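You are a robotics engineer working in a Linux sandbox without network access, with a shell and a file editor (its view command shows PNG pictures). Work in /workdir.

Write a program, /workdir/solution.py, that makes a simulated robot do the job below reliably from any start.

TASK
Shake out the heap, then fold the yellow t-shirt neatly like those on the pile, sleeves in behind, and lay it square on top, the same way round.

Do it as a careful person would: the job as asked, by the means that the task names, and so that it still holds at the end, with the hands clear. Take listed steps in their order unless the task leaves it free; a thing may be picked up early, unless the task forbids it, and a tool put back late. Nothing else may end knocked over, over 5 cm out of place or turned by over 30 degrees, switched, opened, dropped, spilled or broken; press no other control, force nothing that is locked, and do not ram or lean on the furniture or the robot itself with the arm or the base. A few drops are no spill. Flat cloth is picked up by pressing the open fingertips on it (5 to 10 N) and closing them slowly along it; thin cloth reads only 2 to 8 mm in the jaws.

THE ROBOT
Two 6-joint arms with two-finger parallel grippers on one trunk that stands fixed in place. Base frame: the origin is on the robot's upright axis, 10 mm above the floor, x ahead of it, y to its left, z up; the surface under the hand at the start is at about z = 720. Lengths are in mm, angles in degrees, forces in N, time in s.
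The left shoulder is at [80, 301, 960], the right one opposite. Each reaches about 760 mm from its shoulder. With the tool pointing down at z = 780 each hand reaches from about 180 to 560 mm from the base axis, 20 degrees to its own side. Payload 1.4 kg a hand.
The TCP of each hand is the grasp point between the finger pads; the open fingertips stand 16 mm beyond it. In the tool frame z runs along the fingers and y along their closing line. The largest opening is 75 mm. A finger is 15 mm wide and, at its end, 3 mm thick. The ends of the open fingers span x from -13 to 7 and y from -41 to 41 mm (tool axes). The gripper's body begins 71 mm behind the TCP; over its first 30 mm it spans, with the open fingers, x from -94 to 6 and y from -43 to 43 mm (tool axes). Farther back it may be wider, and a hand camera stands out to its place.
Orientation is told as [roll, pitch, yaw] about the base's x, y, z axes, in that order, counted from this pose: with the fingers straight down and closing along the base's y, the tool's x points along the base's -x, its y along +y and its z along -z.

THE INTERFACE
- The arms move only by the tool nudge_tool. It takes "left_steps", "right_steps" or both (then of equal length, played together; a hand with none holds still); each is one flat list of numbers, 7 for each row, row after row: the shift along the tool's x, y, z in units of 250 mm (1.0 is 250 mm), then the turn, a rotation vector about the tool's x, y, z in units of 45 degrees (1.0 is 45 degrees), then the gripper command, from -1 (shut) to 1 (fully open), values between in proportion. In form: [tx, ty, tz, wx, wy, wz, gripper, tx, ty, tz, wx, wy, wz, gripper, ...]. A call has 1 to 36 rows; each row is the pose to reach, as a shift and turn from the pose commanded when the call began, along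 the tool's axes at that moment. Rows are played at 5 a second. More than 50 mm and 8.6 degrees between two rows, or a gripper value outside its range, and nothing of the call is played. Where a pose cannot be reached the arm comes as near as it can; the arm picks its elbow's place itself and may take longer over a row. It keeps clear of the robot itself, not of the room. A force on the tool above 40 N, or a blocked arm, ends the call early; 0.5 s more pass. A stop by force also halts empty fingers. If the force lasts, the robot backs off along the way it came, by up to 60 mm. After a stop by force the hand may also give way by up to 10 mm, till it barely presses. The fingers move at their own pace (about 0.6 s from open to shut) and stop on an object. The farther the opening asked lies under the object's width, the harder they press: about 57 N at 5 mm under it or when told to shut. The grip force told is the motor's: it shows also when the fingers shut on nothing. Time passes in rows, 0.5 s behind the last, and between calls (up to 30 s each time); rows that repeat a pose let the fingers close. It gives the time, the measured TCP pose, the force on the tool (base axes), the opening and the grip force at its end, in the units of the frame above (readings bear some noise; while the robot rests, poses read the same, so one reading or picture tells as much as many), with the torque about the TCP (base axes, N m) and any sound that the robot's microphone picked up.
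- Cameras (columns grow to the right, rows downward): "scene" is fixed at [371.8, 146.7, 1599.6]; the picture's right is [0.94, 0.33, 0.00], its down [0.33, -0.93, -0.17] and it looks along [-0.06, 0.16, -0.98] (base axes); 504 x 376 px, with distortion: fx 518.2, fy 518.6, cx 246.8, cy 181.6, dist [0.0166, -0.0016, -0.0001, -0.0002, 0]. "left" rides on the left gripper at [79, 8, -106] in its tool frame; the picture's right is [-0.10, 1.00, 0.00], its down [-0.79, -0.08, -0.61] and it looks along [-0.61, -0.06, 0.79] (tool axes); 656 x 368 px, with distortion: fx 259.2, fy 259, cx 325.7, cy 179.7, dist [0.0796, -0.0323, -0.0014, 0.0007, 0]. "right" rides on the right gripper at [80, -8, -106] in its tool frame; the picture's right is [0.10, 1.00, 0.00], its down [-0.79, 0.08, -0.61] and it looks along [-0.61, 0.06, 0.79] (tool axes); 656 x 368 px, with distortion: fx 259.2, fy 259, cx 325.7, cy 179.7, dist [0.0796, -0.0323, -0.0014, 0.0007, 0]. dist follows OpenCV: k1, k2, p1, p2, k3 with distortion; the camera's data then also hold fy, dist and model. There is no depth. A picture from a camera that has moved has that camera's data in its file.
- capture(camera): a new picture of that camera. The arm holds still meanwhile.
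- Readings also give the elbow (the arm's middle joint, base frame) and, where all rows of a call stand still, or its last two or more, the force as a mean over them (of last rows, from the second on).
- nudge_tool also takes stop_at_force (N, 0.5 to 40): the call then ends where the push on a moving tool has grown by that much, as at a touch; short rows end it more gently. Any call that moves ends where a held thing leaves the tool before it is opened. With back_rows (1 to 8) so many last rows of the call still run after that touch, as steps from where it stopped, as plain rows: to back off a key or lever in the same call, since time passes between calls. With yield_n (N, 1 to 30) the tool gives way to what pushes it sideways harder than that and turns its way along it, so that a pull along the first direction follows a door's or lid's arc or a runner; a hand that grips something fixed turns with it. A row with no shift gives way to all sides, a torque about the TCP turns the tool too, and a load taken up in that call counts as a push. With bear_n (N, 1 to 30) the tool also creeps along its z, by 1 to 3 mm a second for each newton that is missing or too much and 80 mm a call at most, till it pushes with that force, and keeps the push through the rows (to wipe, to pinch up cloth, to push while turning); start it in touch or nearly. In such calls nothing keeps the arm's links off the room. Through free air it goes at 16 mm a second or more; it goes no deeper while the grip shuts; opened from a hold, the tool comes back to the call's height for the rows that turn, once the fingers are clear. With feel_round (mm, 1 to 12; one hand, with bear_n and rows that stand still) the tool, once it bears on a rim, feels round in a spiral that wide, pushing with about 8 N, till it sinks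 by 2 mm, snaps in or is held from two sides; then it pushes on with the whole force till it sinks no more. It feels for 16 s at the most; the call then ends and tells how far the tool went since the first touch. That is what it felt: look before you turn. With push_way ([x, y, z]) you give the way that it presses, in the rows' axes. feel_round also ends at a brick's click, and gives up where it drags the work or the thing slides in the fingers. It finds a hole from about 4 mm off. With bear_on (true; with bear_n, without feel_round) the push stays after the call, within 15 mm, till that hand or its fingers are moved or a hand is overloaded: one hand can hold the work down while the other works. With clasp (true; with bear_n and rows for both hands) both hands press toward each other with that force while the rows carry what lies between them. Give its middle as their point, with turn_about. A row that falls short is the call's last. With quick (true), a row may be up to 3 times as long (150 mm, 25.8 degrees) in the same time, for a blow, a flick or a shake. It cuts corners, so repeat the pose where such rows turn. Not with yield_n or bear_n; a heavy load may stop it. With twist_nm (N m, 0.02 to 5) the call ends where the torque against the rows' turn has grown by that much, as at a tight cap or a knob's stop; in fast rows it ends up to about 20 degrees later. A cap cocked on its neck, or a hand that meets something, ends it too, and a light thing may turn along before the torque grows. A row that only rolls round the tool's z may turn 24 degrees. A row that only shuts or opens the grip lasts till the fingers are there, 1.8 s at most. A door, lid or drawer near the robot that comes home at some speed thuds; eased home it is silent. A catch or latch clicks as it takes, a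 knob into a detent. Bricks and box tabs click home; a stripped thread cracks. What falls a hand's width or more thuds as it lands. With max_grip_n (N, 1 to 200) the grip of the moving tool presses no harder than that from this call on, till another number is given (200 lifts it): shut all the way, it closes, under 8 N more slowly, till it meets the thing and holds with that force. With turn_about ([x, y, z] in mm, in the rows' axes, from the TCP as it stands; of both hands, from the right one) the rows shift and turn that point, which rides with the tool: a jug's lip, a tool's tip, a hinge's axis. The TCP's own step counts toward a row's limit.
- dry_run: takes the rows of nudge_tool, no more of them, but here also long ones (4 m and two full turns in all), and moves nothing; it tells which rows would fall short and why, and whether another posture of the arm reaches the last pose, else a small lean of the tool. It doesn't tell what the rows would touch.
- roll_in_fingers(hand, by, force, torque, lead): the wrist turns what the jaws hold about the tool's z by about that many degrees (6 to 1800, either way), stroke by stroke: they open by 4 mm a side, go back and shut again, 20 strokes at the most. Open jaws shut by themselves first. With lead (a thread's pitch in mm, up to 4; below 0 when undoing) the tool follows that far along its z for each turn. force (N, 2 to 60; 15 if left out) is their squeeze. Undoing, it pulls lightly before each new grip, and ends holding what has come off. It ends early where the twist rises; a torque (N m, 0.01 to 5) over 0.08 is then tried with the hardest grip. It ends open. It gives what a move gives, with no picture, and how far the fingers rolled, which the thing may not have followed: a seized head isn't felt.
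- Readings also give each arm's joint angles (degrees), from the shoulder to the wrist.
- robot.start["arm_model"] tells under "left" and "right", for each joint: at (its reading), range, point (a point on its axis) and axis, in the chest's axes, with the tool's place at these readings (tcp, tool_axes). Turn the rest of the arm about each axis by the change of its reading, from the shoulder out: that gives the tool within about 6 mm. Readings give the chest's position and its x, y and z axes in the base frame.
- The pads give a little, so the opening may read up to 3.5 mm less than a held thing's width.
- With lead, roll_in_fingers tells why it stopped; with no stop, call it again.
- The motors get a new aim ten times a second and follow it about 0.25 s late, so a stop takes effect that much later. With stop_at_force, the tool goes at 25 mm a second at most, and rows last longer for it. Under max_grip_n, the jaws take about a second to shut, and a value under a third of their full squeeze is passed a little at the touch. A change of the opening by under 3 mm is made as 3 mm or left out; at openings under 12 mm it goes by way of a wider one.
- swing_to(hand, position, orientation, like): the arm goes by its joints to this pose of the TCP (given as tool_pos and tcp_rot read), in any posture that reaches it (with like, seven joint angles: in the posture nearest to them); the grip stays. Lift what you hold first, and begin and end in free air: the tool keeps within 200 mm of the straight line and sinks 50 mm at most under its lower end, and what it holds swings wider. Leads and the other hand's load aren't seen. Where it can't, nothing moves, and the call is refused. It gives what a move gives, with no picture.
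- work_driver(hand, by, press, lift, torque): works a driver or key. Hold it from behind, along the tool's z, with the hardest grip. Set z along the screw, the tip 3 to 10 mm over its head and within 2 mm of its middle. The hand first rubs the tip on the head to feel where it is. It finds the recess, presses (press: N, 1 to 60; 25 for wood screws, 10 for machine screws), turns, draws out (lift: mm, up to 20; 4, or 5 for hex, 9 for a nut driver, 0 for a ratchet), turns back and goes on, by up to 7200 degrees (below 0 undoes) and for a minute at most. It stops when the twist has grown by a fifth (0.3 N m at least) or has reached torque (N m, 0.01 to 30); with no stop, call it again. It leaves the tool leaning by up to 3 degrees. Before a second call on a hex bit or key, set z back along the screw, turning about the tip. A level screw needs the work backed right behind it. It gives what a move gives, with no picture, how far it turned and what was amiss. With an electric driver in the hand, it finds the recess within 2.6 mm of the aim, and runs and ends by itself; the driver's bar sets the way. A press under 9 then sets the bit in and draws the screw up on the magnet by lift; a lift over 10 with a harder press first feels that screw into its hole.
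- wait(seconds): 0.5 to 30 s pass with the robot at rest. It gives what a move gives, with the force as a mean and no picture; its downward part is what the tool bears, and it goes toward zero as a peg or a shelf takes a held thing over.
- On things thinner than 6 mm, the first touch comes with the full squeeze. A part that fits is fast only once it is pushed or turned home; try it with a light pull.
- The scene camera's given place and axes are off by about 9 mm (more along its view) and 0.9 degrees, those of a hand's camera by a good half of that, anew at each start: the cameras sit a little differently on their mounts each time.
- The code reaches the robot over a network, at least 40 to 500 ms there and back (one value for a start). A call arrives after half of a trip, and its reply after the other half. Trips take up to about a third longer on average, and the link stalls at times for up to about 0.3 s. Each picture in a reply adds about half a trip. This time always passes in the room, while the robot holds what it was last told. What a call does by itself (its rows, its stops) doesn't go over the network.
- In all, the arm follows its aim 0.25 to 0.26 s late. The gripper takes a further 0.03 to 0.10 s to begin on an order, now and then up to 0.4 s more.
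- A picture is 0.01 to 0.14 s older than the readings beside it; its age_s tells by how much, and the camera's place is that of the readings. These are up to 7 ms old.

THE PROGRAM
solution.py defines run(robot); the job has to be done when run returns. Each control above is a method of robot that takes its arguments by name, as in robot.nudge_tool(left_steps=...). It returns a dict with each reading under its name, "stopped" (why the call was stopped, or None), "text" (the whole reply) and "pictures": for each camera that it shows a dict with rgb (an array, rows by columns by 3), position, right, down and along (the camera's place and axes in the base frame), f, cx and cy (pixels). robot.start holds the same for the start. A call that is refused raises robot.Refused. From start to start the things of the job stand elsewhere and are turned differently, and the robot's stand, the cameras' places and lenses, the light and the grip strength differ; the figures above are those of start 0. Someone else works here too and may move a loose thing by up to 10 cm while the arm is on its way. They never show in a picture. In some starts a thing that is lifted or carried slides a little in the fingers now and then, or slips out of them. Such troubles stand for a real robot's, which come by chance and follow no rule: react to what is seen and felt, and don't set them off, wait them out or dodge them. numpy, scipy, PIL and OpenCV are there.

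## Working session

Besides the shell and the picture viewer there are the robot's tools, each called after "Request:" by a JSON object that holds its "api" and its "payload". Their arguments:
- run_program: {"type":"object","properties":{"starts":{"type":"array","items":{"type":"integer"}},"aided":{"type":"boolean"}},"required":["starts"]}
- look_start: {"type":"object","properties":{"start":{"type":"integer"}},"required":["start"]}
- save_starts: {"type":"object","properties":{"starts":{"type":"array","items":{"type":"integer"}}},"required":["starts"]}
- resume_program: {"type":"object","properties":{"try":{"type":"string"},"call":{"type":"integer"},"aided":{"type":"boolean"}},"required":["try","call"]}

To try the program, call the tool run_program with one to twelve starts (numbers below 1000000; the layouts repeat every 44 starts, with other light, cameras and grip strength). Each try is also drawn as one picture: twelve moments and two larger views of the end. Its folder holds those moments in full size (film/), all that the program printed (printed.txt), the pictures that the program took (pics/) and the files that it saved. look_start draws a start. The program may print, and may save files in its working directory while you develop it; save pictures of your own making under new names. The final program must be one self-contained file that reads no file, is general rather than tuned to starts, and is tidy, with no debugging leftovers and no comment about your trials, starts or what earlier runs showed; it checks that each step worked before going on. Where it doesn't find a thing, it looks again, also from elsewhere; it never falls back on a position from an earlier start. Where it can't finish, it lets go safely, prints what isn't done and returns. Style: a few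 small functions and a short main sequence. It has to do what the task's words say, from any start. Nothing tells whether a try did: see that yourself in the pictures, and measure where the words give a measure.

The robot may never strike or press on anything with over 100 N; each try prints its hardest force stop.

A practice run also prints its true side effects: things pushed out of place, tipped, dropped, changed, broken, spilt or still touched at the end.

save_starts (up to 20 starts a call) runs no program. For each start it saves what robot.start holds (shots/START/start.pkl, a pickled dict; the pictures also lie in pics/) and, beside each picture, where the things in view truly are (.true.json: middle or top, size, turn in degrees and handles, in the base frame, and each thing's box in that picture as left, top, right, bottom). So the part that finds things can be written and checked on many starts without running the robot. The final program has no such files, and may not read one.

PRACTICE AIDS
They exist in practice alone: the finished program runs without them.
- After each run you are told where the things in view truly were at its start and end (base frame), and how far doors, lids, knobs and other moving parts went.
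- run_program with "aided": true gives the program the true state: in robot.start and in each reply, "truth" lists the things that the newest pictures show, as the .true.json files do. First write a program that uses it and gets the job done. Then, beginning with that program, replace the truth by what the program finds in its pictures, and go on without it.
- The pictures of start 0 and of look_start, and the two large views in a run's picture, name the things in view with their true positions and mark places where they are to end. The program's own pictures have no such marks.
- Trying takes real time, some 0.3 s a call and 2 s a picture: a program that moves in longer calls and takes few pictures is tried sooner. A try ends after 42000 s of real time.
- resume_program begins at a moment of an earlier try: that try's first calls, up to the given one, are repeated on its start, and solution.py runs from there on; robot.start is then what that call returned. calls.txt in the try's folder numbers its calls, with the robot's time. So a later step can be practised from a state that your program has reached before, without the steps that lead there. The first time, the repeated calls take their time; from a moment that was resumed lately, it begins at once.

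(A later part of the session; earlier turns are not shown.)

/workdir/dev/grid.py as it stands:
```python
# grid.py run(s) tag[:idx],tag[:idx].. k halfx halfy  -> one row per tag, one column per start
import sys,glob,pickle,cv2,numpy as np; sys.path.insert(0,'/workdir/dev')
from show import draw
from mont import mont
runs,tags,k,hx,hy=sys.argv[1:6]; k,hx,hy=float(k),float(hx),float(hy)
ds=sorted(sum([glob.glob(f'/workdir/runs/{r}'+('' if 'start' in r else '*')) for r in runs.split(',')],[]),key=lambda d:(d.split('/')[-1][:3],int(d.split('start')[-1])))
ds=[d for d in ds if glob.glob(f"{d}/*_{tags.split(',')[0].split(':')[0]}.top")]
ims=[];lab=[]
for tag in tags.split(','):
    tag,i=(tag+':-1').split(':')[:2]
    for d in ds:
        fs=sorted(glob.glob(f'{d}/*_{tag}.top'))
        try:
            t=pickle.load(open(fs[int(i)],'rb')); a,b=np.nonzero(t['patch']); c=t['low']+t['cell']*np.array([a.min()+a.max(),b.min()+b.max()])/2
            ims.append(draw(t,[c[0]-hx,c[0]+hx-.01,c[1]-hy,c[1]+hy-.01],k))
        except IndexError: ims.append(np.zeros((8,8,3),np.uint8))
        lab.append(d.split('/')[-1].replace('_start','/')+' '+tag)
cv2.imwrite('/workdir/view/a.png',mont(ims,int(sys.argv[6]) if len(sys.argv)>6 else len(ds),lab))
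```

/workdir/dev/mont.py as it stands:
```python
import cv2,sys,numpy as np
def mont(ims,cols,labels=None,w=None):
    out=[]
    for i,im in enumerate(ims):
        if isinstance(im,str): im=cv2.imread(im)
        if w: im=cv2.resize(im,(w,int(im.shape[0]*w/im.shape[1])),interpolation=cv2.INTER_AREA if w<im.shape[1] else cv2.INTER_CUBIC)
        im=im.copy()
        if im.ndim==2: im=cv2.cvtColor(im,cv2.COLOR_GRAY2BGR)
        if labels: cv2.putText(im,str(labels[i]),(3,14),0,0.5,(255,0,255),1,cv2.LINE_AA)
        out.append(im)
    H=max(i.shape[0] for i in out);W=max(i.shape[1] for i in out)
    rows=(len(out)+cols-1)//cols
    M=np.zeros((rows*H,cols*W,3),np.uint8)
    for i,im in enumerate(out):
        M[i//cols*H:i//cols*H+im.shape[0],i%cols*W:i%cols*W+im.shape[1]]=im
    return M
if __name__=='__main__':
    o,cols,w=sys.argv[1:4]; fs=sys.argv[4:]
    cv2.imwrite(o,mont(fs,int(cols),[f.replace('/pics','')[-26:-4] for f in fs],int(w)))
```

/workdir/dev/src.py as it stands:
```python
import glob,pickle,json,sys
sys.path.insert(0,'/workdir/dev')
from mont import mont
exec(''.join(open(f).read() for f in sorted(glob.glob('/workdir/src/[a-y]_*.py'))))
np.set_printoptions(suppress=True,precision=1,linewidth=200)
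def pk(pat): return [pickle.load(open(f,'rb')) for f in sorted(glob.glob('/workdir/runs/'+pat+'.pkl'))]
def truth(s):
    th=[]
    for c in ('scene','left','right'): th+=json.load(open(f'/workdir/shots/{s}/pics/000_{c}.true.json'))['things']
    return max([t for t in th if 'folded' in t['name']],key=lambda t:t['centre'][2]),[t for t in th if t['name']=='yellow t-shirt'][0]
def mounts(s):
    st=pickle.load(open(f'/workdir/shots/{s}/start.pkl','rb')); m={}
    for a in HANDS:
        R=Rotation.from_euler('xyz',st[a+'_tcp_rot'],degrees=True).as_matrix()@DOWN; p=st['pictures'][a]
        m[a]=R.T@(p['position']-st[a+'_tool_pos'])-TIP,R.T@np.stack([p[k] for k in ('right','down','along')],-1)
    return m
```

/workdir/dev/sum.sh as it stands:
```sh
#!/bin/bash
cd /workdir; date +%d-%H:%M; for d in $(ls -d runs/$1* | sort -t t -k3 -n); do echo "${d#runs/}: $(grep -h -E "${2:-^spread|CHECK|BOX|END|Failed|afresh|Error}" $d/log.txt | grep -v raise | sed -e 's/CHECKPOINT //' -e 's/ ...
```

```bash
cd /workdir && cat src/e_spread.py src/f_fold.py src/g_main.py
```

```text
# ---------------------------------------------------------------- handling cloth

def pinch(rig, grips, opening, force, sweep=0, least=0.7):
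    """Pick up cloth under each hand's waypoint; where too little is caught, try again farther in.

    With sweep, the hand starts so far outward and comes in as it closes, to take an edge through all its layers.
    """
    def inward(grip, by):
        return grip["at"] + by * heading(grip["inward"])

    rig.move({hand: [READY[hand], {**grip, "at": inward(grip, -sweep), "grip": opening}, dict(h=45)]
              for hand, grip in grips.items()}, quick=True)
    for farther in (0, 8, 16):
        rig.move({hand: [dict(at=inward(grip, farther - sweep), h=30, grip=opening, rows=3), dict(h=12), dict(h=1, rows=2),
                         dict(press=force, rows=3), dict(at=inward(grip, farther), grip=0, press=1.3 * force, rows=5),
                         dict(press=force, rows=2), dict(h=12, press=0)] for hand, grip in grips.items()})
        grips = {hand: grip for hand, grip in grips.items() if not rig.holds(hand, least)}
        if not grips:
            return
        opening, force = opening + 5, force + 1
    raise Failed("the cloth was not caught")


def carry(rig, ways, **how):
    """Move with cloth in the hands and make sure that it is still there."""
    rig.move(ways, **how)
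    if not all(rig.holds(hand) for hand in ways):
        raise Failed("the cloth slipped out")


def abreast(span, way, yaw=None):
    """Waypoints for both hands side by side, from the right hand's (x, y, h, lean)."""
    return {LEFT: [dict(at=(x, y + span), h=h, yaw=20, lean=lean) for x, y, h, lean in way],
            RIGHT: [dict(at=(x, y), h=h, yaw=yaw or bearing((x, y) - ARM_BASE[RIGHT]), lean=lean) for x, y, h, lean in way]}


def let_go(rig, hands, away):
    rig.move({hand: [dict(grip=35, h=rig.state[hand]["h"] + 2, rows=2),
                     dict(at=rig.state[hand]["at"] + away, h=rig.state[hand]["h"] + 20),
                     dict(h=rig.state[hand]["h"] + 60)] for hand in hands})


def grip_at(hand, spot, inward, lean=20, h=80):
    return dict(at=spot, h=h, inward=inward, yaw=bearing(spot - ARM_BASE[hand]), lean=lean)


def can_pick(rig, hand, spot, pile):
    """Whether a hand reaches a spot on the table with its camera clear of the table and the pile."""
    joints = rig.aim(hand, dict(grip_at(hand, spot, 0), h=0, roll=0, spin=0, grip=0, press=0))
    if joints is None or spot[0] < 225:
        return False
    tip, axes = pose_for(hand, joints)
    lens = tip + axes @ LENS
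    return lens[2] - rig.table > (68 if pile.covers(lens[:2], 35) else 42)


def hand_over(rig, grip, spot):
    """Take a corner with the left hand and lay it where the right hand can take it."""
    pinch(rig, {LEFT: dict(grip, yaw=bearing(grip["at"] - ARM_BASE[LEFT]), lean=0, h=150)}, 28, 4)
    high = np.clip(length(grip["at"] - spot) / 3, 20, 130)
    carry(rig, {LEFT: [dict(at=(grip["at"] + spot) / 2, h=high), dict(at=spot, h=14, yaw=0, lean=0)]})
    let_go(rig, [LEFT], (0, 0))


def set_down(rig):
    """Lower whatever the hands hold, let it go and move them aside."""
    holding = [hand for hand in HANDS if rig.state[hand]["grip"] < 10 and rig.holds(hand)]
    aloft = any(rig.state[hand]["h"] > 150 for hand in holding)
    with suppress(Failed):
        if aloft and len(holding) == 2:
            lay_away(rig, length(rig.state[LEFT]["at"] - rig.state[RIGHT]["at"]))
        elif aloft:
            hand, spot = (LEFT, WORK_MIDDLE) if LEFT in holding else (RIGHT, HANDOVER + [0, 50])
            rig.park(RIGHT if hand == LEFT else LEFT)
            rig.move({hand: [dict(grip_at(hand, spot, 0, 40, rig.state[hand]["h"]), roll=0, spin=0), dict(h=70)]})
    with suppress(Failed):
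        rig.move({hand: [dict(grip=50, press=0, rows=4)] for hand in HANDS})
    for hand in HANDS:
        with suppress(Failed):
            rig.park(hand)


# ---------------------------------------------------------------- spreading the shirt

def ends(shirt):
    """Grips for the two corners that lie farthest apart: the one nearer to the right arm comes first."""
    hull = cv2.convexHull(shirt.outline.astype(np.float32))[:, 0]
    a, b = np.unravel_index(length(hull[:, None] - hull).argmax(), (len(hull),) * 2)
    near, far = sorted(hull[[a, b]], key=lambda p: length(p - ARM_BASE[RIGHT]))
    along = bearing(far - near)
    return (grip_at(RIGHT, shirt.farthest(along + 180, 12), along, h=150),
            grip_at(LEFT, shirt.farthest(along, 12), along + 180, h=150))


def lay_away(rig, span):
    """Lower the hanging shirt onto the table so that its lower end comes to lie near the robot."""
    carry(rig, abreast(span, [(250, 185, 400, 50), (245, 185, 310, 40), (385, 210, 160, 42), (515, 236, 70, 45)]), step=38)


def shake_out(rig, right, left):
    """Lift the shirt by its cuffs, stretch it, shake it and lay it down."""
    pinch(rig, {LEFT: left, RIGHT: right}, 28, 4)
    carry(rig, {hand: [dict(h=150, lean=42)] + way for hand, way in abreast(CUFF_SPAN - 100, [(420, 180, 430, 60)]).items()})
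    carry(rig, abreast(CUFF_SPAN, [(420, 180, 430, 60)]), step=25)
    carry(rig, abreast(CUFF_SPAN, [(480, 180, 480, 72), (380, 180, 400, 52)] * 3 + [(420, 180, 430, 60)]), quick=True, step=140)
    lay_away(rig, CUFF_SPAN)
    let_go(rig, HANDS, (0, 0))


def swap_cuffs(rig, shirt, pile):
    """Lay the left cuff in front of the right one; gives grips with which each hand takes the other's cuff."""
    hand_over(rig, grip_at(LEFT, shirt.farthest(70, 12), -110), HANDOVER)
    shirt = survey(rig, LEFT, HANDOVER + [80, 80], 4, pile)
    return (grip_at(RIGHT, shirt.farthest(-110, 12, length(shirt.points - HANDOVER) < 75), 60, 32),
            grip_at(LEFT, shirt.farthest(-60, 12, shirt.points[:, 0] > HANDOVER[0] + 80), 120))


def fling(rig, right, left):
    """Take the shirt by the corners of its hem and fling it out flat."""
    pinch(rig, {LEFT: left, RIGHT: right}, 36, 4.5)
    span = length(rig.state[LEFT]["at"] - rig.state[RIGHT]["at"]) + 5
    carry(rig, abreast(span, [(370, 255, 250, 50), (260, 265, 490, 75)], 58))
    carry(rig, abreast(span, [(388, 255, 480, 80), (515, 242, 485, 86), (517, 242, 490, 86), (512, 242, 361, 75), (480, 250, 233, 60),
                              (432, 262, 123, 45), (362, 272, 54, 35), (295, 280, 20, 30), (270, 282, 10, 28)], 58), quick=True, step=147)
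    let_go(rig, HANDS, (-20, 0))


def spread_step(rig, shirt, pile):
    """Do what brings the shirt nearer to lying flat on its face, hem toward the robot."""
    right, left = grip_at(RIGHT, shirt.farthest(-135, 20), 45), grip_at(LEFT, shirt.farthest(135, 20), -45)
    hem = left["at"] - right["at"]
    blunt = max(length(shirt.farthest(bearing(hem) + corner - 20) - shirt.farthest(bearing(hem) + corner + 20)) for corner in (45, 135))
    opened = shirt.area > 80000 and 235 < length(hem) < 310 and abs(bearing(hem) - 90) < 25 and (blunt < 40 or shirt.area > 115000)
    print('opened', opened, round(length(hem)), round(bearing(hem)), right["at"], round(blunt))  # DEV
    if not opened:
        right, left = ends(shirt)
    if opened and shirt.face_up:
        shake_out(rig, *swap_cuffs(rig, shirt, pile))
    elif not can_pick(rig, RIGHT, right["at"], pile):
        spot = next((spot for spot in np.linspace(right["at"], HANDOVER, 20) if can_pick(rig, RIGHT, spot, pile)), HANDOVER)
        hand_over(rig, right, spot + 25 * heading(bearing(HANDOVER - right["at"])))
    elif opened:
        fling(rig, right, dict(left, yaw=20, lean=0))
    else:
        shake_out(rig, right, left)


def spread(rig, pile):
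    """Work on the shirt until it lies flat on its face."""
    near = WORK_MIDDLE
    for _ in range(7):
        rig.park(RIGHT)
        shirt = survey(rig, LEFT, near, 4, pile)
        near = shirt.points.mean(0)
        place, overlap = shirt.as_spread()
        print('spread', place.middle, round(place.direction), round(overlap, 3))  # DEV
        checkpoint(rig, 'spread')  # DEV
        if overlap > 0.81 and not shirt.face_up and abs(place.direction) < 25:
            return shirt
        try:
            spread_step(rig, shirt, pile)
        except Failed as failure:
            print("starting afresh:", failure)
            set_down(rig)
    raise Failed("the shirt could not be spread out")

# ---------------------------------------------------------------- folding

def swing(rig, start, end, pivot, direction):
    """Bear on the cloth with the left hand and slide that spot round a pivot, which trails after it."""
    first, last = start - pivot, end - pivot
    way, turn, tail = [(start, 0)], 0, pivot
    for t in np.linspace(0, 1, 9)[1:]:
        at = pivot + (length(first) * (1 - t) + length(last) * t) * heading(bearing(first) + t * wrap(bearing(last) - bearing(first)))
        tail = at - length(first) * heading(bearing(at - tail))
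        way.append((at, wrap(bearing(at - tail) - bearing(first))))
    yaw = wrap(2 * direction + 140 + way[-1][1]) / 2 + 20 - way[-1][1] / 2
    rig.move({LEFT: [dict(at=start, h=110, yaw=yaw, lean=0, roll=0, spin=0, grip=OPEN), dict(h=55)]}, quick=True)
    rig.move({LEFT: [dict(h=15), dict(h=3, press=2, rows=3), *[dict(at=at, yaw=yaw + turn) for at, turn in way[1:]], {},
                     dict(h=23, press=0, rows=2), dict(h=100)]}, step=28)


def outermost(shirt, place, side, first, last):
    """Where to take hold of the spread shirt's side edge, between two distances from its hem."""
    along = place.local(shirt.points)[:, 0]
    return shirt.farthest(place.direction + 90 * side, 17, (along > first) & (along < last))


def free_sleeves(rig, shirt, pile):
    """Lift a sleeve that lies curled by its root, and set it down so that it trails outward."""
    place, _ = shirt.as_spread()
    for side in (-1, 1):
        u, v = place.local(outermost(shirt, place, side, 230, 390))
        print('cuff', round(u), round(v))  # DEV
        if abs(v) < 208:
            root, inward = place.at(315, side * min(abs(v) - 45, 135)), -side * place.axes[1]
            pinch(rig, {LEFT: dict(at=root, h=110, inward=bearing(inward), yaw=place.direction, lean=18)}, 24, 2.5)
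            carry(rig, {LEFT: [dict(at=root - 5 * inward, h=110), {}, dict(at=root + 55 * inward, h=22)]}, step=30)
            let_go(rig, [LEFT], (0, 0))
            shirt = survey(rig, LEFT, place.at(210, 0), 4, pile)
    return shirt


def turn_in(rig, place, start, end, high, low, lean, roll):
    """Take the edge of the cloth and lay it over sideways, in an arc so high and ending so low."""
    side = np.sign(place.local(start)[1])
    inward = -side * place.axes[1]
    roll = next((r for r in range(roll, 0, -5) if length(end + inward * (40 + 182 * heading(r)[1]) - ARM_BASE[LEFT]) < 560), 0)
    print('turn in', start, place.local(start), place.local(end), roll)  # DEV
    pinch(rig, {LEFT: dict(at=start, h=110, inward=bearing(inward), yaw=place.direction, lean=lean, roll=-8 * side)}, 44, 3, 10, 1.4)
    carry(rig, {LEFT: [dict(at=start + (end - start) * (1 - heading(t)[0]) / 2, h=8 + (low - 4) * t / 180 + high * heading(t)[1],
                            lean=lean * (1 - t / 180), roll=side * min(roll, t / 3)) for t in range(30, 181, 30)]}, step=30)
    rig.move({LEFT: [dict(at=end + 3 * inward, h=low, grip=16, rows=3), dict(at=end + 40 * inward, h=low + 12, rows=3), dict(h=110)]})


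def fold_side(rig, shirt, pile, side):
    """Fold a side and its sleeve onto the back, narrower at the hem, which is to lie hidden."""
    place, _ = shirt.as_spread(half_folded=side > 0)
    print('place', place.middle, place.direction, _)  # DEV
    for band, u, v, wider, arc in (((50, 60), 55, 154, V('hem', -20, -10), (50, 16, 0, 45)), ((230, 390), 305, 220, 14, (75, 22, 18, 15))):
        start = outermost(shirt, place, side, *band)
        reach = min(v, abs(place.local(start)[1]) + 55)
        turn_in(rig, place, start, place.at(u, 2 * CREEP + side * (pile.size[1] + wider - reach)), *arc)
        shirt = survey(rig, LEFT, place.at(210, 0), 6, pile)
    return shirt


def draw_near(rig, shirt, pile):
    """Slide the half folded shirt, one end after the other, to where both hands reach it."""
    goal, pull = Box((268, 284), 0), -45
    for _ in range(6):
        place, _ = shirt.as_spread(half_folded=True)
        aside = {u: goal.local(place.at(u, pull))[1] - pull for u in (315, 110)}
        print('near', place.middle, round(place.direction), round(_, 3))  # DEV
        u = max(aside, key=lambda u: abs(aside[u]))
        if abs(aside[u]) < 18:
            return shirt
        start = place.at(u, pull)
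        end = goal.at(u if u > 212 else goal.local(start)[0], pull - 6 * np.sign(aside[u]))
        swing(rig, start, end, place.at(212 - 2 * (u - 212), 20), place.direction)
        shirt = survey(rig, LEFT, end, 6, pile)
    raise Failed("the shirt could not be drawn near")


def turn_round(rig, shirt, pile):
    """Swing the strip by one end and the other until its collar points toward the robot."""
    strip, goal = shirt.box(0), Box((462, 292), 182)
    plan = [(100, (480, 590)), (-100, (560, 370)), (100, (365, 300))]
    for _ in range(8):
        aside = {u: goal.local(strip.at(u, 0))[1] for u in (100, -100)}
        u = max(aside, key=lambda u: abs(aside[u]))
        if not plan and abs(aside[u]) < 16:
            return shirt
        u, end = plan.pop(0) if plan else (u, goal.at(u, -6 * np.sign(aside[u])))
        pivot = strip.at(-1.5 * u, 0)
        swing(rig, strip.at(u, 0), np.array(end), pivot, strip.direction)
        shirt = survey(rig, LEFT, np.array(end), 8, pile)
        strip = shirt.box(bearing(np.sign(u) * (end - pivot)))
        print('turned', strip.middle, round(strip.direction), strip.size)  # DEV
    raise Failed("the shirt could not be turned round")


def astride(box, span, way):
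    """Waypoints for the hands at both sides of a box, leaning toward each other, from (u, h, lean, flip).

    flip turns what they hold forward over its end.
    """
    return {hand: [dict(at=box.at(u, side * span / 2), h=h, yaw=box.direction - 90 * side, lean=lean, roll=0,
                        spin=90 + side * flip) for u, h, lean, flip in way] for hand, side in ((LEFT, 1), (RIGHT, -1))}


def take_by_sides(rig, garment, box, inset, opening, least):
    """Take both side edges so far from the box's near end; gives the place between the hands and their distance."""
    u, v = box.local(garment.points).T
    edges = v[abs(u + box.size[0] / 2 - inset) < 6]
    held, span = Box(box.at(inset - box.size[0] / 2, (edges.max() + edges.min()) / 2), box.direction), np.ptp(edges) - 2 * BITE
    grips = {hand: dict(point, inward=point["yaw"], lean=10 if hand == LEFT else 23)
             for hand, (point,) in astride(held, span, [(0, 130, 0, 0)]).items()}
    pinch(rig, grips, opening, 4, BITE + 16 - opening / 2, least)
    return held, span


def find_collar(rig, foot, width):
    """Where the collar end of the strip lies, while its hem is held up over the foot."""
    view = TopView([rig.picture(LEFT)], rig.table + 8, foot.middle - [0, 170], foot.middle + [400, 170])
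    patches = [patch for patch in view.garments() if patch[length(view.xy - foot.at(120, 0)) < 40].any()]
    if not patches:
        raise Failed("the collar is not to be seen")
    part = Garment(view, patches[0])
    end = foot.local(part.farthest(foot.direction, 6))[0] + 6
    shape = np.array([(0, width / 2), (np.interp(width / 2, *HALF_SHIRT[:-4:-1].T[::-1]), width / 2), *HALF_SHIRT[-2:]])
    collar, _ = part.fit(*[shape - [SHIRT_LENGTH, 0]] * 2, Box(foot.at(end, 0), foot.direction), foot.local(part.outline)[:, 0] > end - 110)
    keep(rig, part, polys=[[collar.at(u - SHIRT_LENGTH, k * v) for k in (1, -1) for u, v in shape[::k]]]); print('collar', collar.middle, collar.direction)  # DEV
    return collar


def fold_across(rig, shirt, pile):
    """Lift the hem, which draws the strip nearer, and lay it over onto the shoulders."""
    strip = shirt.box(0)
    hem, span = take_by_sides(rig, shirt, strip, 20, 66, 2.5)
    foot = Box(hem.at(245 - hem.middle[0], 0), hem.direction)
    carry(rig, astride(foot, span, [(50, 70, 35, 35), (25, 150, 40, 65), (0, 230, 45, 90), (0, 232, 45, 90)]), step=22)
    collar = find_collar(rig, foot, strip.size[1])
    collar.middle = collar.at(0, 12)
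    carry(rig, astride(foot, span, [(0, 150, 45, 110), (5, 85, 45, 150), (30, 52, 45, 180)]), step=30)
    snap(rig, 'roll')  # DEV
    carry(rig, astride(collar, span + 4, [(-115, 46, 45, 180), (-92, 32, 45, 180)]), step=25)
    snap(rig, 'laid')  # DEV
    draw_away(rig)
    rig.park(RIGHT)
    return survey(rig, LEFT, collar.at(-115, 0), 18, pile)


def fold_by_shoulders(rig, shirt, pile):
    """Lift the shoulders, which draws the strip nearer, and roll them over onto the hem."""
    strip = shirt.box(0)
    held, span = take_by_sides(rig, shirt, strip, 36, 66, 2.5)
    foot = Box(held.at(245 - held.middle[0], 0), held.direction)
    carry(rig, astride(foot, span, [(40, 70, 35, 35), (20, 150, 40, 65), (0, 262, 45, 90), (0, 264, 45, 90)]), step=22)
    view = TopView([rig.picture(LEFT)], rig.table + 8, foot.middle - [0, 170], foot.middle + [400, 170])
    part = Garment(view, view.garments()[0]); keep(rig, part)
    end = foot.local(part.farthest(foot.direction, 10, abs(foot.local(part.points)[:, 1]) < 60))[0] + 10
    print('hem end', end)
    carry(rig, astride(foot, span, [(0, 160, 45, 110), (15, 95, 45, 150), (50, 60, 45, 180)]), step=30)
    snap(rig, 'roll')  # DEV
    carry(rig, astride(foot, span + 4, [(end - 10, 46, 45, 180), (end + 20, 24, 45, 180)]), step=25)
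    snap(rig, 'laid')  # DEV
    draw_away(rig)
    rig.park(RIGHT)
    return survey(rig, LEFT, foot.at(100, 0), 18, pile)


def draw_away(rig):
    """Open both hands and draw them off sideways, which flattens the edges that they held."""
    outward = {hand: -heading(state["yaw"]) for hand, state in rig.state.items()}
    rig.move({hand: [dict(at=state["at"] + out * outward[hand], h=state["h"] + up, grip=20, rows=rows)
                     for out, up, rows in ((2, -6, 3), (40, 10, 3), (55, 75, 1))] for hand, state in rig.state.items()})


def at_side(box, u, v, h, tilt, **more):
    """A waypoint at a box's side, the jaws closing across it and their tips tilted toward its middle line."""
    return dict(at=box.at(u, v), h=h, yaw=box.direction, lean=0, roll=-np.sign(v) * tilt, **more)


def side_edges(garment, box, u):
    along, across = box.local(garment.points).T
    return {LEFT: across[abs(along - u) < 8].max(), RIGHT: across[abs(along - u) < 8].min()}


def scoop(rig, box, u, edges, bite, drag, least):
    """Take side edges through all their layers: one finger pins the cloth while the other slides under it."""
    def stance(edge, grip, **more):
        tilt = np.degrees(np.arcsin(14 / max(grip, 27)))
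        return at_side(box, u, edge - np.sign(edge) * (bite + grip * (drag - heading(tilt)[0] / 2)), tilt=tilt, grip=grip, **more)

    rig.move({hand: [READY[hand], stance(edge, OPEN, h=130), dict(h=55)] for hand, edge in edges.items()}, quick=True)
    for bite in (bite, bite + 8, bite + 16):
        rig.move({hand: [stance(edge, OPEN, h=40, rows=3), dict(h=12), dict(h=1, rows=2), dict(press=5, rows=3),
                         *[stance(edge, grip, h=1, rows=2) for grip in (55, 38, 25, 14, 0, 0)], dict(h=12, press=0)]
                  for hand, edge in edges.items()})
        edges = {hand: edge for hand, edge in edges.items() if not rig.holds(hand, least)}
        if not edges:
            return
    raise Failed("not all layers were caught")


def turn_over(rig, shirt, pile):
    """Lift the packet's right edge, draw it toward the right arm and turn it face up like a page."""
    packet = shirt.box(0)
    left, right = side_edges(shirt, packet, BALANCE).values()
    scoop(rig, packet, BALANCE, {LEFT: right}, 38, 0.2, 5.5)
    held = packet.local(rig.state[LEFT]["at"])[1]
    page, hinge = left - held + V('page', 0, 12), Box((350, 195), 0)
    carry(rig, {LEFT: [dict(at=packet.at(BALANCE, held + 5), h=0.5 * page, roll=40)] + [
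        dict(at=hinge.at(0, v * page), h=h * page, yaw=0, roll=roll) for v, h, roll in (
            (-0.7, 0.85, 30), (-0.4, 1, 20), (-0.1, 1, 5), (0.25, 0.9, -20), (0.65, 0.55, -50), (0.92, 0.22, -65), (1.05, 0.1, -65))]}, step=22)
    rig.move({LEFT: [dict(at=hinge.at(0, 1.05 * page + out), h=h, grip=45, rows=4) for out, h in ((3, 4), (55, 14), (65, 100))]})
    return survey(rig, LEFT, hinge.at(0, 90), 18, pile)


def lay_on_pile(rig, shirt, pile):
    """Lift the packet by the middle of both sides and set it on the pile."""
    rig.park(LEFT)
    packet, top = shirt.box(0), pile.top
    pile = find_pile(rig, pile.middle, top)
    scoop(rig, packet, BALANCE, side_edges(shirt, packet, BALANCE), 34, 0.3, 5.5)
    held = {hand: packet.local(rig.state[hand]["at"])[1] for hand in HANDS}

    def way(box, points, **more):
        return {hand: [at_side(box, BALANCE, v + np.sign(v) * out, h, 45, **more) for out, h in points] for hand, v in held.items()}

    out = V('sag', 4, -16)
    carry(rig, way(packet, [(out, 50), (out, top + 105)]), step=18)
    goal = Box(pile.at(0, 6), pile.direction)
    carry(rig, way(Box(goal.at(20, 0), goal.direction), [(out, top + 105), (out, top + 70)]), step=22)
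    snap(rig, 'over')  # DEV
    carry(rig, way(goal, [(10, top + 22), (12, top + 10)]), step=15)
    rig.move(way(goal, [(15, top + 2), (60, top + 12), (70, top + 90)], grip=40, rows=4))
    rig.park(LEFT)
    return survey(rig, RIGHT, pile.middle, top + 20)


# ---------------------------------------------------------------- the job

def run(robot):
    rig = Rig(robot)
    try:
        pile = prepare(rig)
        shirt = spread(rig, pile)
        shirt = free_sleeves(rig, shirt, pile)
        shirt = fold_side(rig, shirt, pile, -1)
        shirt = draw_near(rig, shirt, pile)
        shirt = fold_side(rig, shirt, pile, 1)
        shirt = fold_across(rig, shirt, pile)
        shirt = turn_over(rig, shirt, pile)
        lay_on_pile(rig, shirt, pile)
        rig.park(RIGHT)
    except Failed as failure:
        set_down(rig)
        print("The shirt does not lie neatly folded on the pile:", failure)
```

```bash
cd /workdir && W=130 dev/sum.sh 084 '^cuff|VAR|BOX|Failed|afresh|Error|^END|^TRUE'
```

```text
04-13:12
084_start0: VAR route Y;cuff 314 -215;cuff 323 199;VAR hem -10;BOX sides [460. 290.] 4 [418. 180.] (0.51, 39);BOX across [455. 294.] 4 [373. 178.] (0.44, 49);Failed: left hand out of reach, approached as far as the arm can;
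084_start4: VAR route X;cuff 311 -226;cuff 332 190;VAR hem -10;BOX sides [467. 286.] 0 [422. 192.] (0.54, 39);BOX across [359. 309.] 4 [237. 197.] (0.32, 53);VAR page 12;BOX flip [359. 276.] -4 [212. 199.] (0.29, 56);VAR sag 4;END [1.8 4.3] 5 [-13.5 22.6] [-19. -3.5];TRUE corners [[-108, 95], [-82, -101], [95, -86], [71, 112]] own [[16, 92, 23], [28, -75, 20], [-9, -23, 16], [17, -12, 13], [84, ;
084_start5: VAR route Y;cuff 281 -181;cuff 307 183;VAR hem -10;BOX sides [465. 289.] 10 [419. 169.] (0.48, 40);BOX across [458. 296.] -3 [404. 172.] (0.47, 38);BOX flip [377. 307.] 1 [205. 196.] (0.28, 56);VAR sag 4;END [1.8 4. ] 4 [-10.1 36.7] [-26.5 8.7];TRUE corners [[-110, 99], [-82, -108], [89, -76], [88, 97]] own [[69, 43, 6], [47, -3, 9], [-38, -52, 22], [-38, 32, 8], [94, 22, ;
084_start6: VAR route Y;cuff 278 -198;cuff 329 196;VAR hem -20;BOX sides [476. 282.] 5 [421. 160.] (0.46, 52);BOX across [465. 290.] -6 [411. 162.] (0.45, 40);Failed: [251. 371.] is out of the left hand's reach;
084_start8: VAR route Y;cuff 307 -204;cuff 341 177;VAR hem -10;BOX sides [468. 285.] 6 [422. 180.] (0.51, 49);BOX across [455. 297.] 5 [385. 175.] (0.45, 50);Failed: left hand out of reach, approached as far as the arm can;
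084_start9: VAR route Y;starting afresh: right hand out of reach, approached as far as the arm can;cuff 314 -224;cuff 311 159;VAR hem -20;BOX sides [497. 285.] -6 [399. 166.] (0.46, 32);BOX across [454. 296.] 5 [369. 173.] (0.43, 41);Failed: left hand out of reach, approached as far as the arm can;
084_start12: VAR route X;cuff 310 -217;cuff 345 160;VAR hem -10;BOX sides [461. 295.] 10 [415. 182.] (0.51, 57);Failed: left hand out of reach, approached as far as the arm can;
084_start13: VAR route X;cuff 321 -219;cuff 344 190;VAR hem -20;BOX sides [463. 275.] 4 [419. 174.] (0.51, 39);Failed: left hand out of reach, approached as far as the arm can;
084_start14: VAR route X;cuff 305 -226;cuff 329 195;VAR hem -10;BOX sides [470. 287.] -2 [418. 190.] (0.52, 28);BOX across [365. 298.] -6 [235. 201.] (0.33, 44);VAR page 12;BOX flip [362. 282.] -1 [223. 213.] (0.33, 42);VAR sag 4;END [0.4 2.5] 2 [-8.4 32.9] [-12.5 0.7];TRUE corners [[-105, 96], [-90, -102], [98, -99], [92, 114]] own [[31, 80, 18], [35, -58, 14], [34, 0, 5], [41, 6, 16], [95, 4, 1];
084_start15: VAR route X;cuff 316 -222;cuff 325 215;VAR hem -20;BOX sides [460. 291.] 3 [414. 174.] (0.49, 40);Failed: stopped in row 15 (right hand): the force on the tool passed its limit at 40 N (the readings are from after the stop); the;
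084_start18: VAR route X;cuff 316 -226;cuff 312 182;VAR hem -20;BOX sides [468. 287.] 6 [424. 172.] (0.5, 41);Failed: left hand out of reach, approached as far as the arm can;
084_start19: VAR route Y;cuff 309 -220;cuff 355 171;VAR hem -10;BOX sides [458. 292.] 7 [416. 182.] (0.51, 36);BOX across [454. 294.] 3 [376. 179.] (0.45, 47);BOX flip [355. 297.] 1 [200. 219.] (0.3, 48);VAR sag 4;END [-3.5 13.4] 1 [-11.4 65.1] [-23.2 23.7];TRUE corners [[-81, 128], [-57, -104], [81, -90], [85, 129]] own [[36, 102, 2], [17, 105, 0], [-33, -76, 10], [-19, 106, 11], [94,;
```

```bash
cd /workdir && ls runs/084_start12 | head -100 | tr '\n' ' '; for s in 0 12 13 15 18 6; do echo; echo == $s; grep -B6 Traceback runs/084_start$s/log.txt | cut -c1-330; done
```

```text
005_cal_right.json 005_cal_right.pkl 005_cal_right.png 007_cal_right.json 007_cal_right.pkl 007_cal_right.png 009_cal_right.json 009_cal_right.pkl 009_cal_right.png 011_cal_right.json 011_cal_right.pkl 011_cal_right.png 013_cal_right.json 013_cal_right.pkl 013_cal_right.png 015_cal_right.json 015_cal_right.pkl 015_cal_right.png 017_cal_right.json 017_cal_right.pkl 017_cal_right.png 019_cal_right.json 019_cal_right.pkl 019_cal_right.png 021_cal_right.json 021_cal_right.pkl 021_cal_right.png 023_cal_right.json 023_cal_right.pkl 023_cal_right.png 025_cal_right.json 025_cal_right.pkl 025_cal_right.png 027_cal_right.json 027_cal_right.pkl 027_cal_right.png 029_cal_right.json 029_cal_right.pkl 029_cal_right.png 032_cal_left.json 032_cal_left.pkl 032_cal_left.png 034_cal_left.json 034_cal_left.pkl 034_cal_left.png 036_cal_left.json 036_cal_left.pkl 036_cal_left.png 038_cal_left.json 038_cal_left.pkl 038_cal_left.png 040_cal_left.json 040_cal_left.pkl 040_cal_left.png 042_cal_left.json 042_cal_left.pkl 042_cal_left.png 044_cal_left.json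 044_cal_left.pkl 044_cal_left.png 046_cal_left.json 046_cal_left.pkl 046_cal_left.png 048_cal_left.json 048_cal_left.pkl 048_cal_left.png 050_cal_left.json 050_cal_left.pkl 050_cal_left.png 052_cal_left.json 052_cal_left.pkl 052_cal_left.png 054_cal_left.json 054_cal_left.pkl 054_cal_left.png 057_cal_right.json 057_cal_right.pkl 057_cal_right.png 059_cal.top 059_cal_right.json 059_cal_right.pkl 059_cal_right.png 062_cal_left.json 062_cal_left.pkl 062_cal_left.png 064_cal.top 064_cal_left.json 064_cal_left.pkl 064_cal_left.png 083_spread_left.json 083_spread_left.pkl 083_spread_left.png 085_spread.top 085_spread_left.json 085_spread_left.pkl 085_spread_left.png 092_spread_left.json 092_spread_left.pkl 092_spread_left.png 094_spread.top 
== 0
[257 t=381 w=1816] L [300 360  51] l-0 e[0 3 1] g65.0 R [309 205  56] l5 e[ 0 -1 -2] g65.0 
[258 t=386 w=1850] L [298 347  10] l-1 e[-2  1 -2] g4.2 R [311 216   7] l4 e[ 2 -2 -6] g3.1 
[259 t=391 w=1926] L [242 343 267] l-20 e[1 1 0] g3.9 R [251 215 267] l45 e[ 1  1 -4] g3.1 
[260] survey flip area 29164 print 0.016 ([[378, 311], [381, 296], [301, 254], [256, 344], [196, 275]], 0.23, 295)
hem end 151.0595406215384
[261 t=394 w=1986] L [254 346 114] l-30 e[-36   0  52] g3.9 R [261 216 113] l32 e[-36  -3  54] g3.4  left hand out of reach, approached as far as the arm can: row 13 (row 13: the arm would meet the robot's body; short by 6.0 mm and 4.0 degrees)
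Traceback (most recent call last):

== 12
[195 t=297 w=1334] L [266 325  50] l0 e[ 1  1 -1] g65.1 R [281 231  62] l5 e[ 0 -1  3] g66.0 
[196 t=302 w=1382] L [269 317  10] l0 e[ 2  3 -2] g5.3 R [282 243  13] l5 e[2 0 0] g3.0 
[197 t=306 w=1436] L [239 309 235] l-45 e[ 0  0 -4] g4.6 R [254 237 233] l44 e[ 2 -1 -7] g3.0 
[198] survey across area 33728 print 0.066 ([[277, 271], [268, 286], [378, 303], [404, 347], [496, 320]], 0.35, 257)
collar [487.4 327.3] 11.726719977488775
[199 t=308 w=1477] L [243 311 137] l-39 e[-27  -3  82] g4.6 R [252 239 136] l40 e[-27  -3  85] g3.0  left hand out of reach, approached as far as the arm can: row 5 (row 5: the arm would meet the robot's body; short by 3.0 mm and 2.0 degrees)
Traceback (most recent call last):

== 13
[209 t=296 w=1320] L [268 331  46] l-0 e[ 0  1 -4] g66.0 R [276 205  55] l4 e[-2 -3 -3] g67.8 
[210 t=301 w=1351] L [268 319  11] l-0 e[-2  0 -1] g3.5 R [278 215   6] l4 e[ 1 -5 -6] g4.2 
[211 t=306 w=1412] L [242 317 238] l-42 e[ 0  1 -1] g3.5 R [251 218 231] l44 e[ 2  0 -8] g4.0 
[212] survey across area 39088 print 0.040 ([[251, 272], [257, 292], [396, 279], [416, 333], [494, 328]], 0.35, 257)
collar [495.5 313.8] 7.7424638725975345
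[213 t=308 w=1437] L [244 319 130] l-38 e[-28   0  75] g3.5 R [252 219 126] l38 e[-24   0  75] g4.0  left hand out of reach, approached as far as the arm can: row 6 (row 6: the arm would meet the robot's body; short by 8.0 mm and 5.0 degrees)
Traceback (most recent call last):

== 15
BOX sides [460. 291.] 3 [414. 174.] (0.49, 40)
CHECKPOINT across 224
[225 t=331 w=1580] L [272 334  50] l-0 e[ 1 -1 -2] g67.6 R [276 209  52] l0 e[-1 -3 -6] g65.9 
[226 t=335 w=1624] L [270 324  11] l-1 e[-2  0 -1] g3.8 R [278 221   4] l0 e[ 1 -3 -8] g2.1 
[227 t=339 w=1680] R [276 228   5] l-0 e[ 0 -4 -7] g2.0 
[228 t=343 w=1727] R [279 227   7] l-1 e[  3 -12  -5] g5.0 stopped in row 15 (right hand): the force on the tool passed its limit at 40 N (the readings are from after the stop); the commanded pose is now the measured one
Traceback (most recent call last):

== 18
[210 t=283 w=1252] L [277 331  51] l0 e[7 4 0] g67.5 R [286 213  61] l0 e[ 4 -3  3] g65.8 
[211 t=288 w=1291] L [268 315  10] l-1 e[-3 -1 -2] g4.0 R [288 227  10] l-1 e[ 7 -1 -2] g3.0 
[212 t=293 w=1364] L [242 314 237] l-42 e[ 2  1 -2] g4.0 R [252 225 233] l44 e[ 2  1 -6] g3.0 
[213] survey across area 32976 print 0.033 ([[293, 294], [255, 307], [392, 271], [405, 333], [493, 317]], 0.32, 263)
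collar [484.2 315.6] 11.048421241426785
[214 t=295 w=1398] L [244 313 119] l-36 e[-28  -2  63] g4.0 R [254 226 114] l35 e[-29  -2  62] g3.0  left hand out of reach, approached as far as the arm can: row 7 (row 7: the arm would meet the robot's body; short by 6.0 mm and 4.0 degrees)
Traceback (most recent call last):

== 6
[266 t=414 w=1959] L [379 220 293] l-18 e[ 1 -1  0] g74.5 
[268 t=416 w=1960] L [463 297 292] l-18 e[-4  2 -1] g74.5 
[270 t=417 w=1962] L [435 167 293] l-18 e[-3  0 -1] g74.5 
CHECKPOINT flip 271
[272 t=421 w=1964] L [303 378  50] l-0 e[ 0  1 -1] g67.5 R [291 226  56] l0 e[ 2 -2 -2] g66.4 
[273 t=425 w=2006] L [302 369  11] l0 e[ 0  3 -1] g4.5 R [291 237   7] l-0 e[ 2 -2 -5] g3.6 
Traceback (most recent call last):
```

```bash
cd /workdir && python3 dev/grid.py 084 sleeves:-1,sides:-1 2.2 270 270 6; python3 dev/stereo.py 084 across,flip,end 4 | tail -30
```

```text
084/0 across h[10, 18, 46, 74]
084/4 across h[8, 26, 40, 74]
084/5 across h[6, 14, 32, 74]
084/6 across h[2, 10, 20, 74]
084/8 across h[4, 14, 32, 72]
084/9 across h[2, 12, 32, 74]
084/14 across h[0, 20, 64, 74]
084/19 across h[8, 18, 54, 74]
084/4 flip h[12, 30, 52, 74]
084/5 flip h[12, 24, 44, 74]
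084/14 flip h[2, 16, 64, 74]
084/19 flip h[10, 28, 70, 74]
084/4 end h[16, 22, 74, 74] u[-107, 103] v[-88, 109] 210x197 fill 0.82
084/5 end h[16, 28, 74, 74] u[-106, 113] v[-113, 116] 219x229 fill 0.77
084/14 end h[26, 34, 60, 74] u[-107, 114] v[-104, 117] 221x221 fill 0.83
084/19 end h[8, 30, 74, 74] u[-102, 114] v[-114, 124] 216x238 fill 0.85
```

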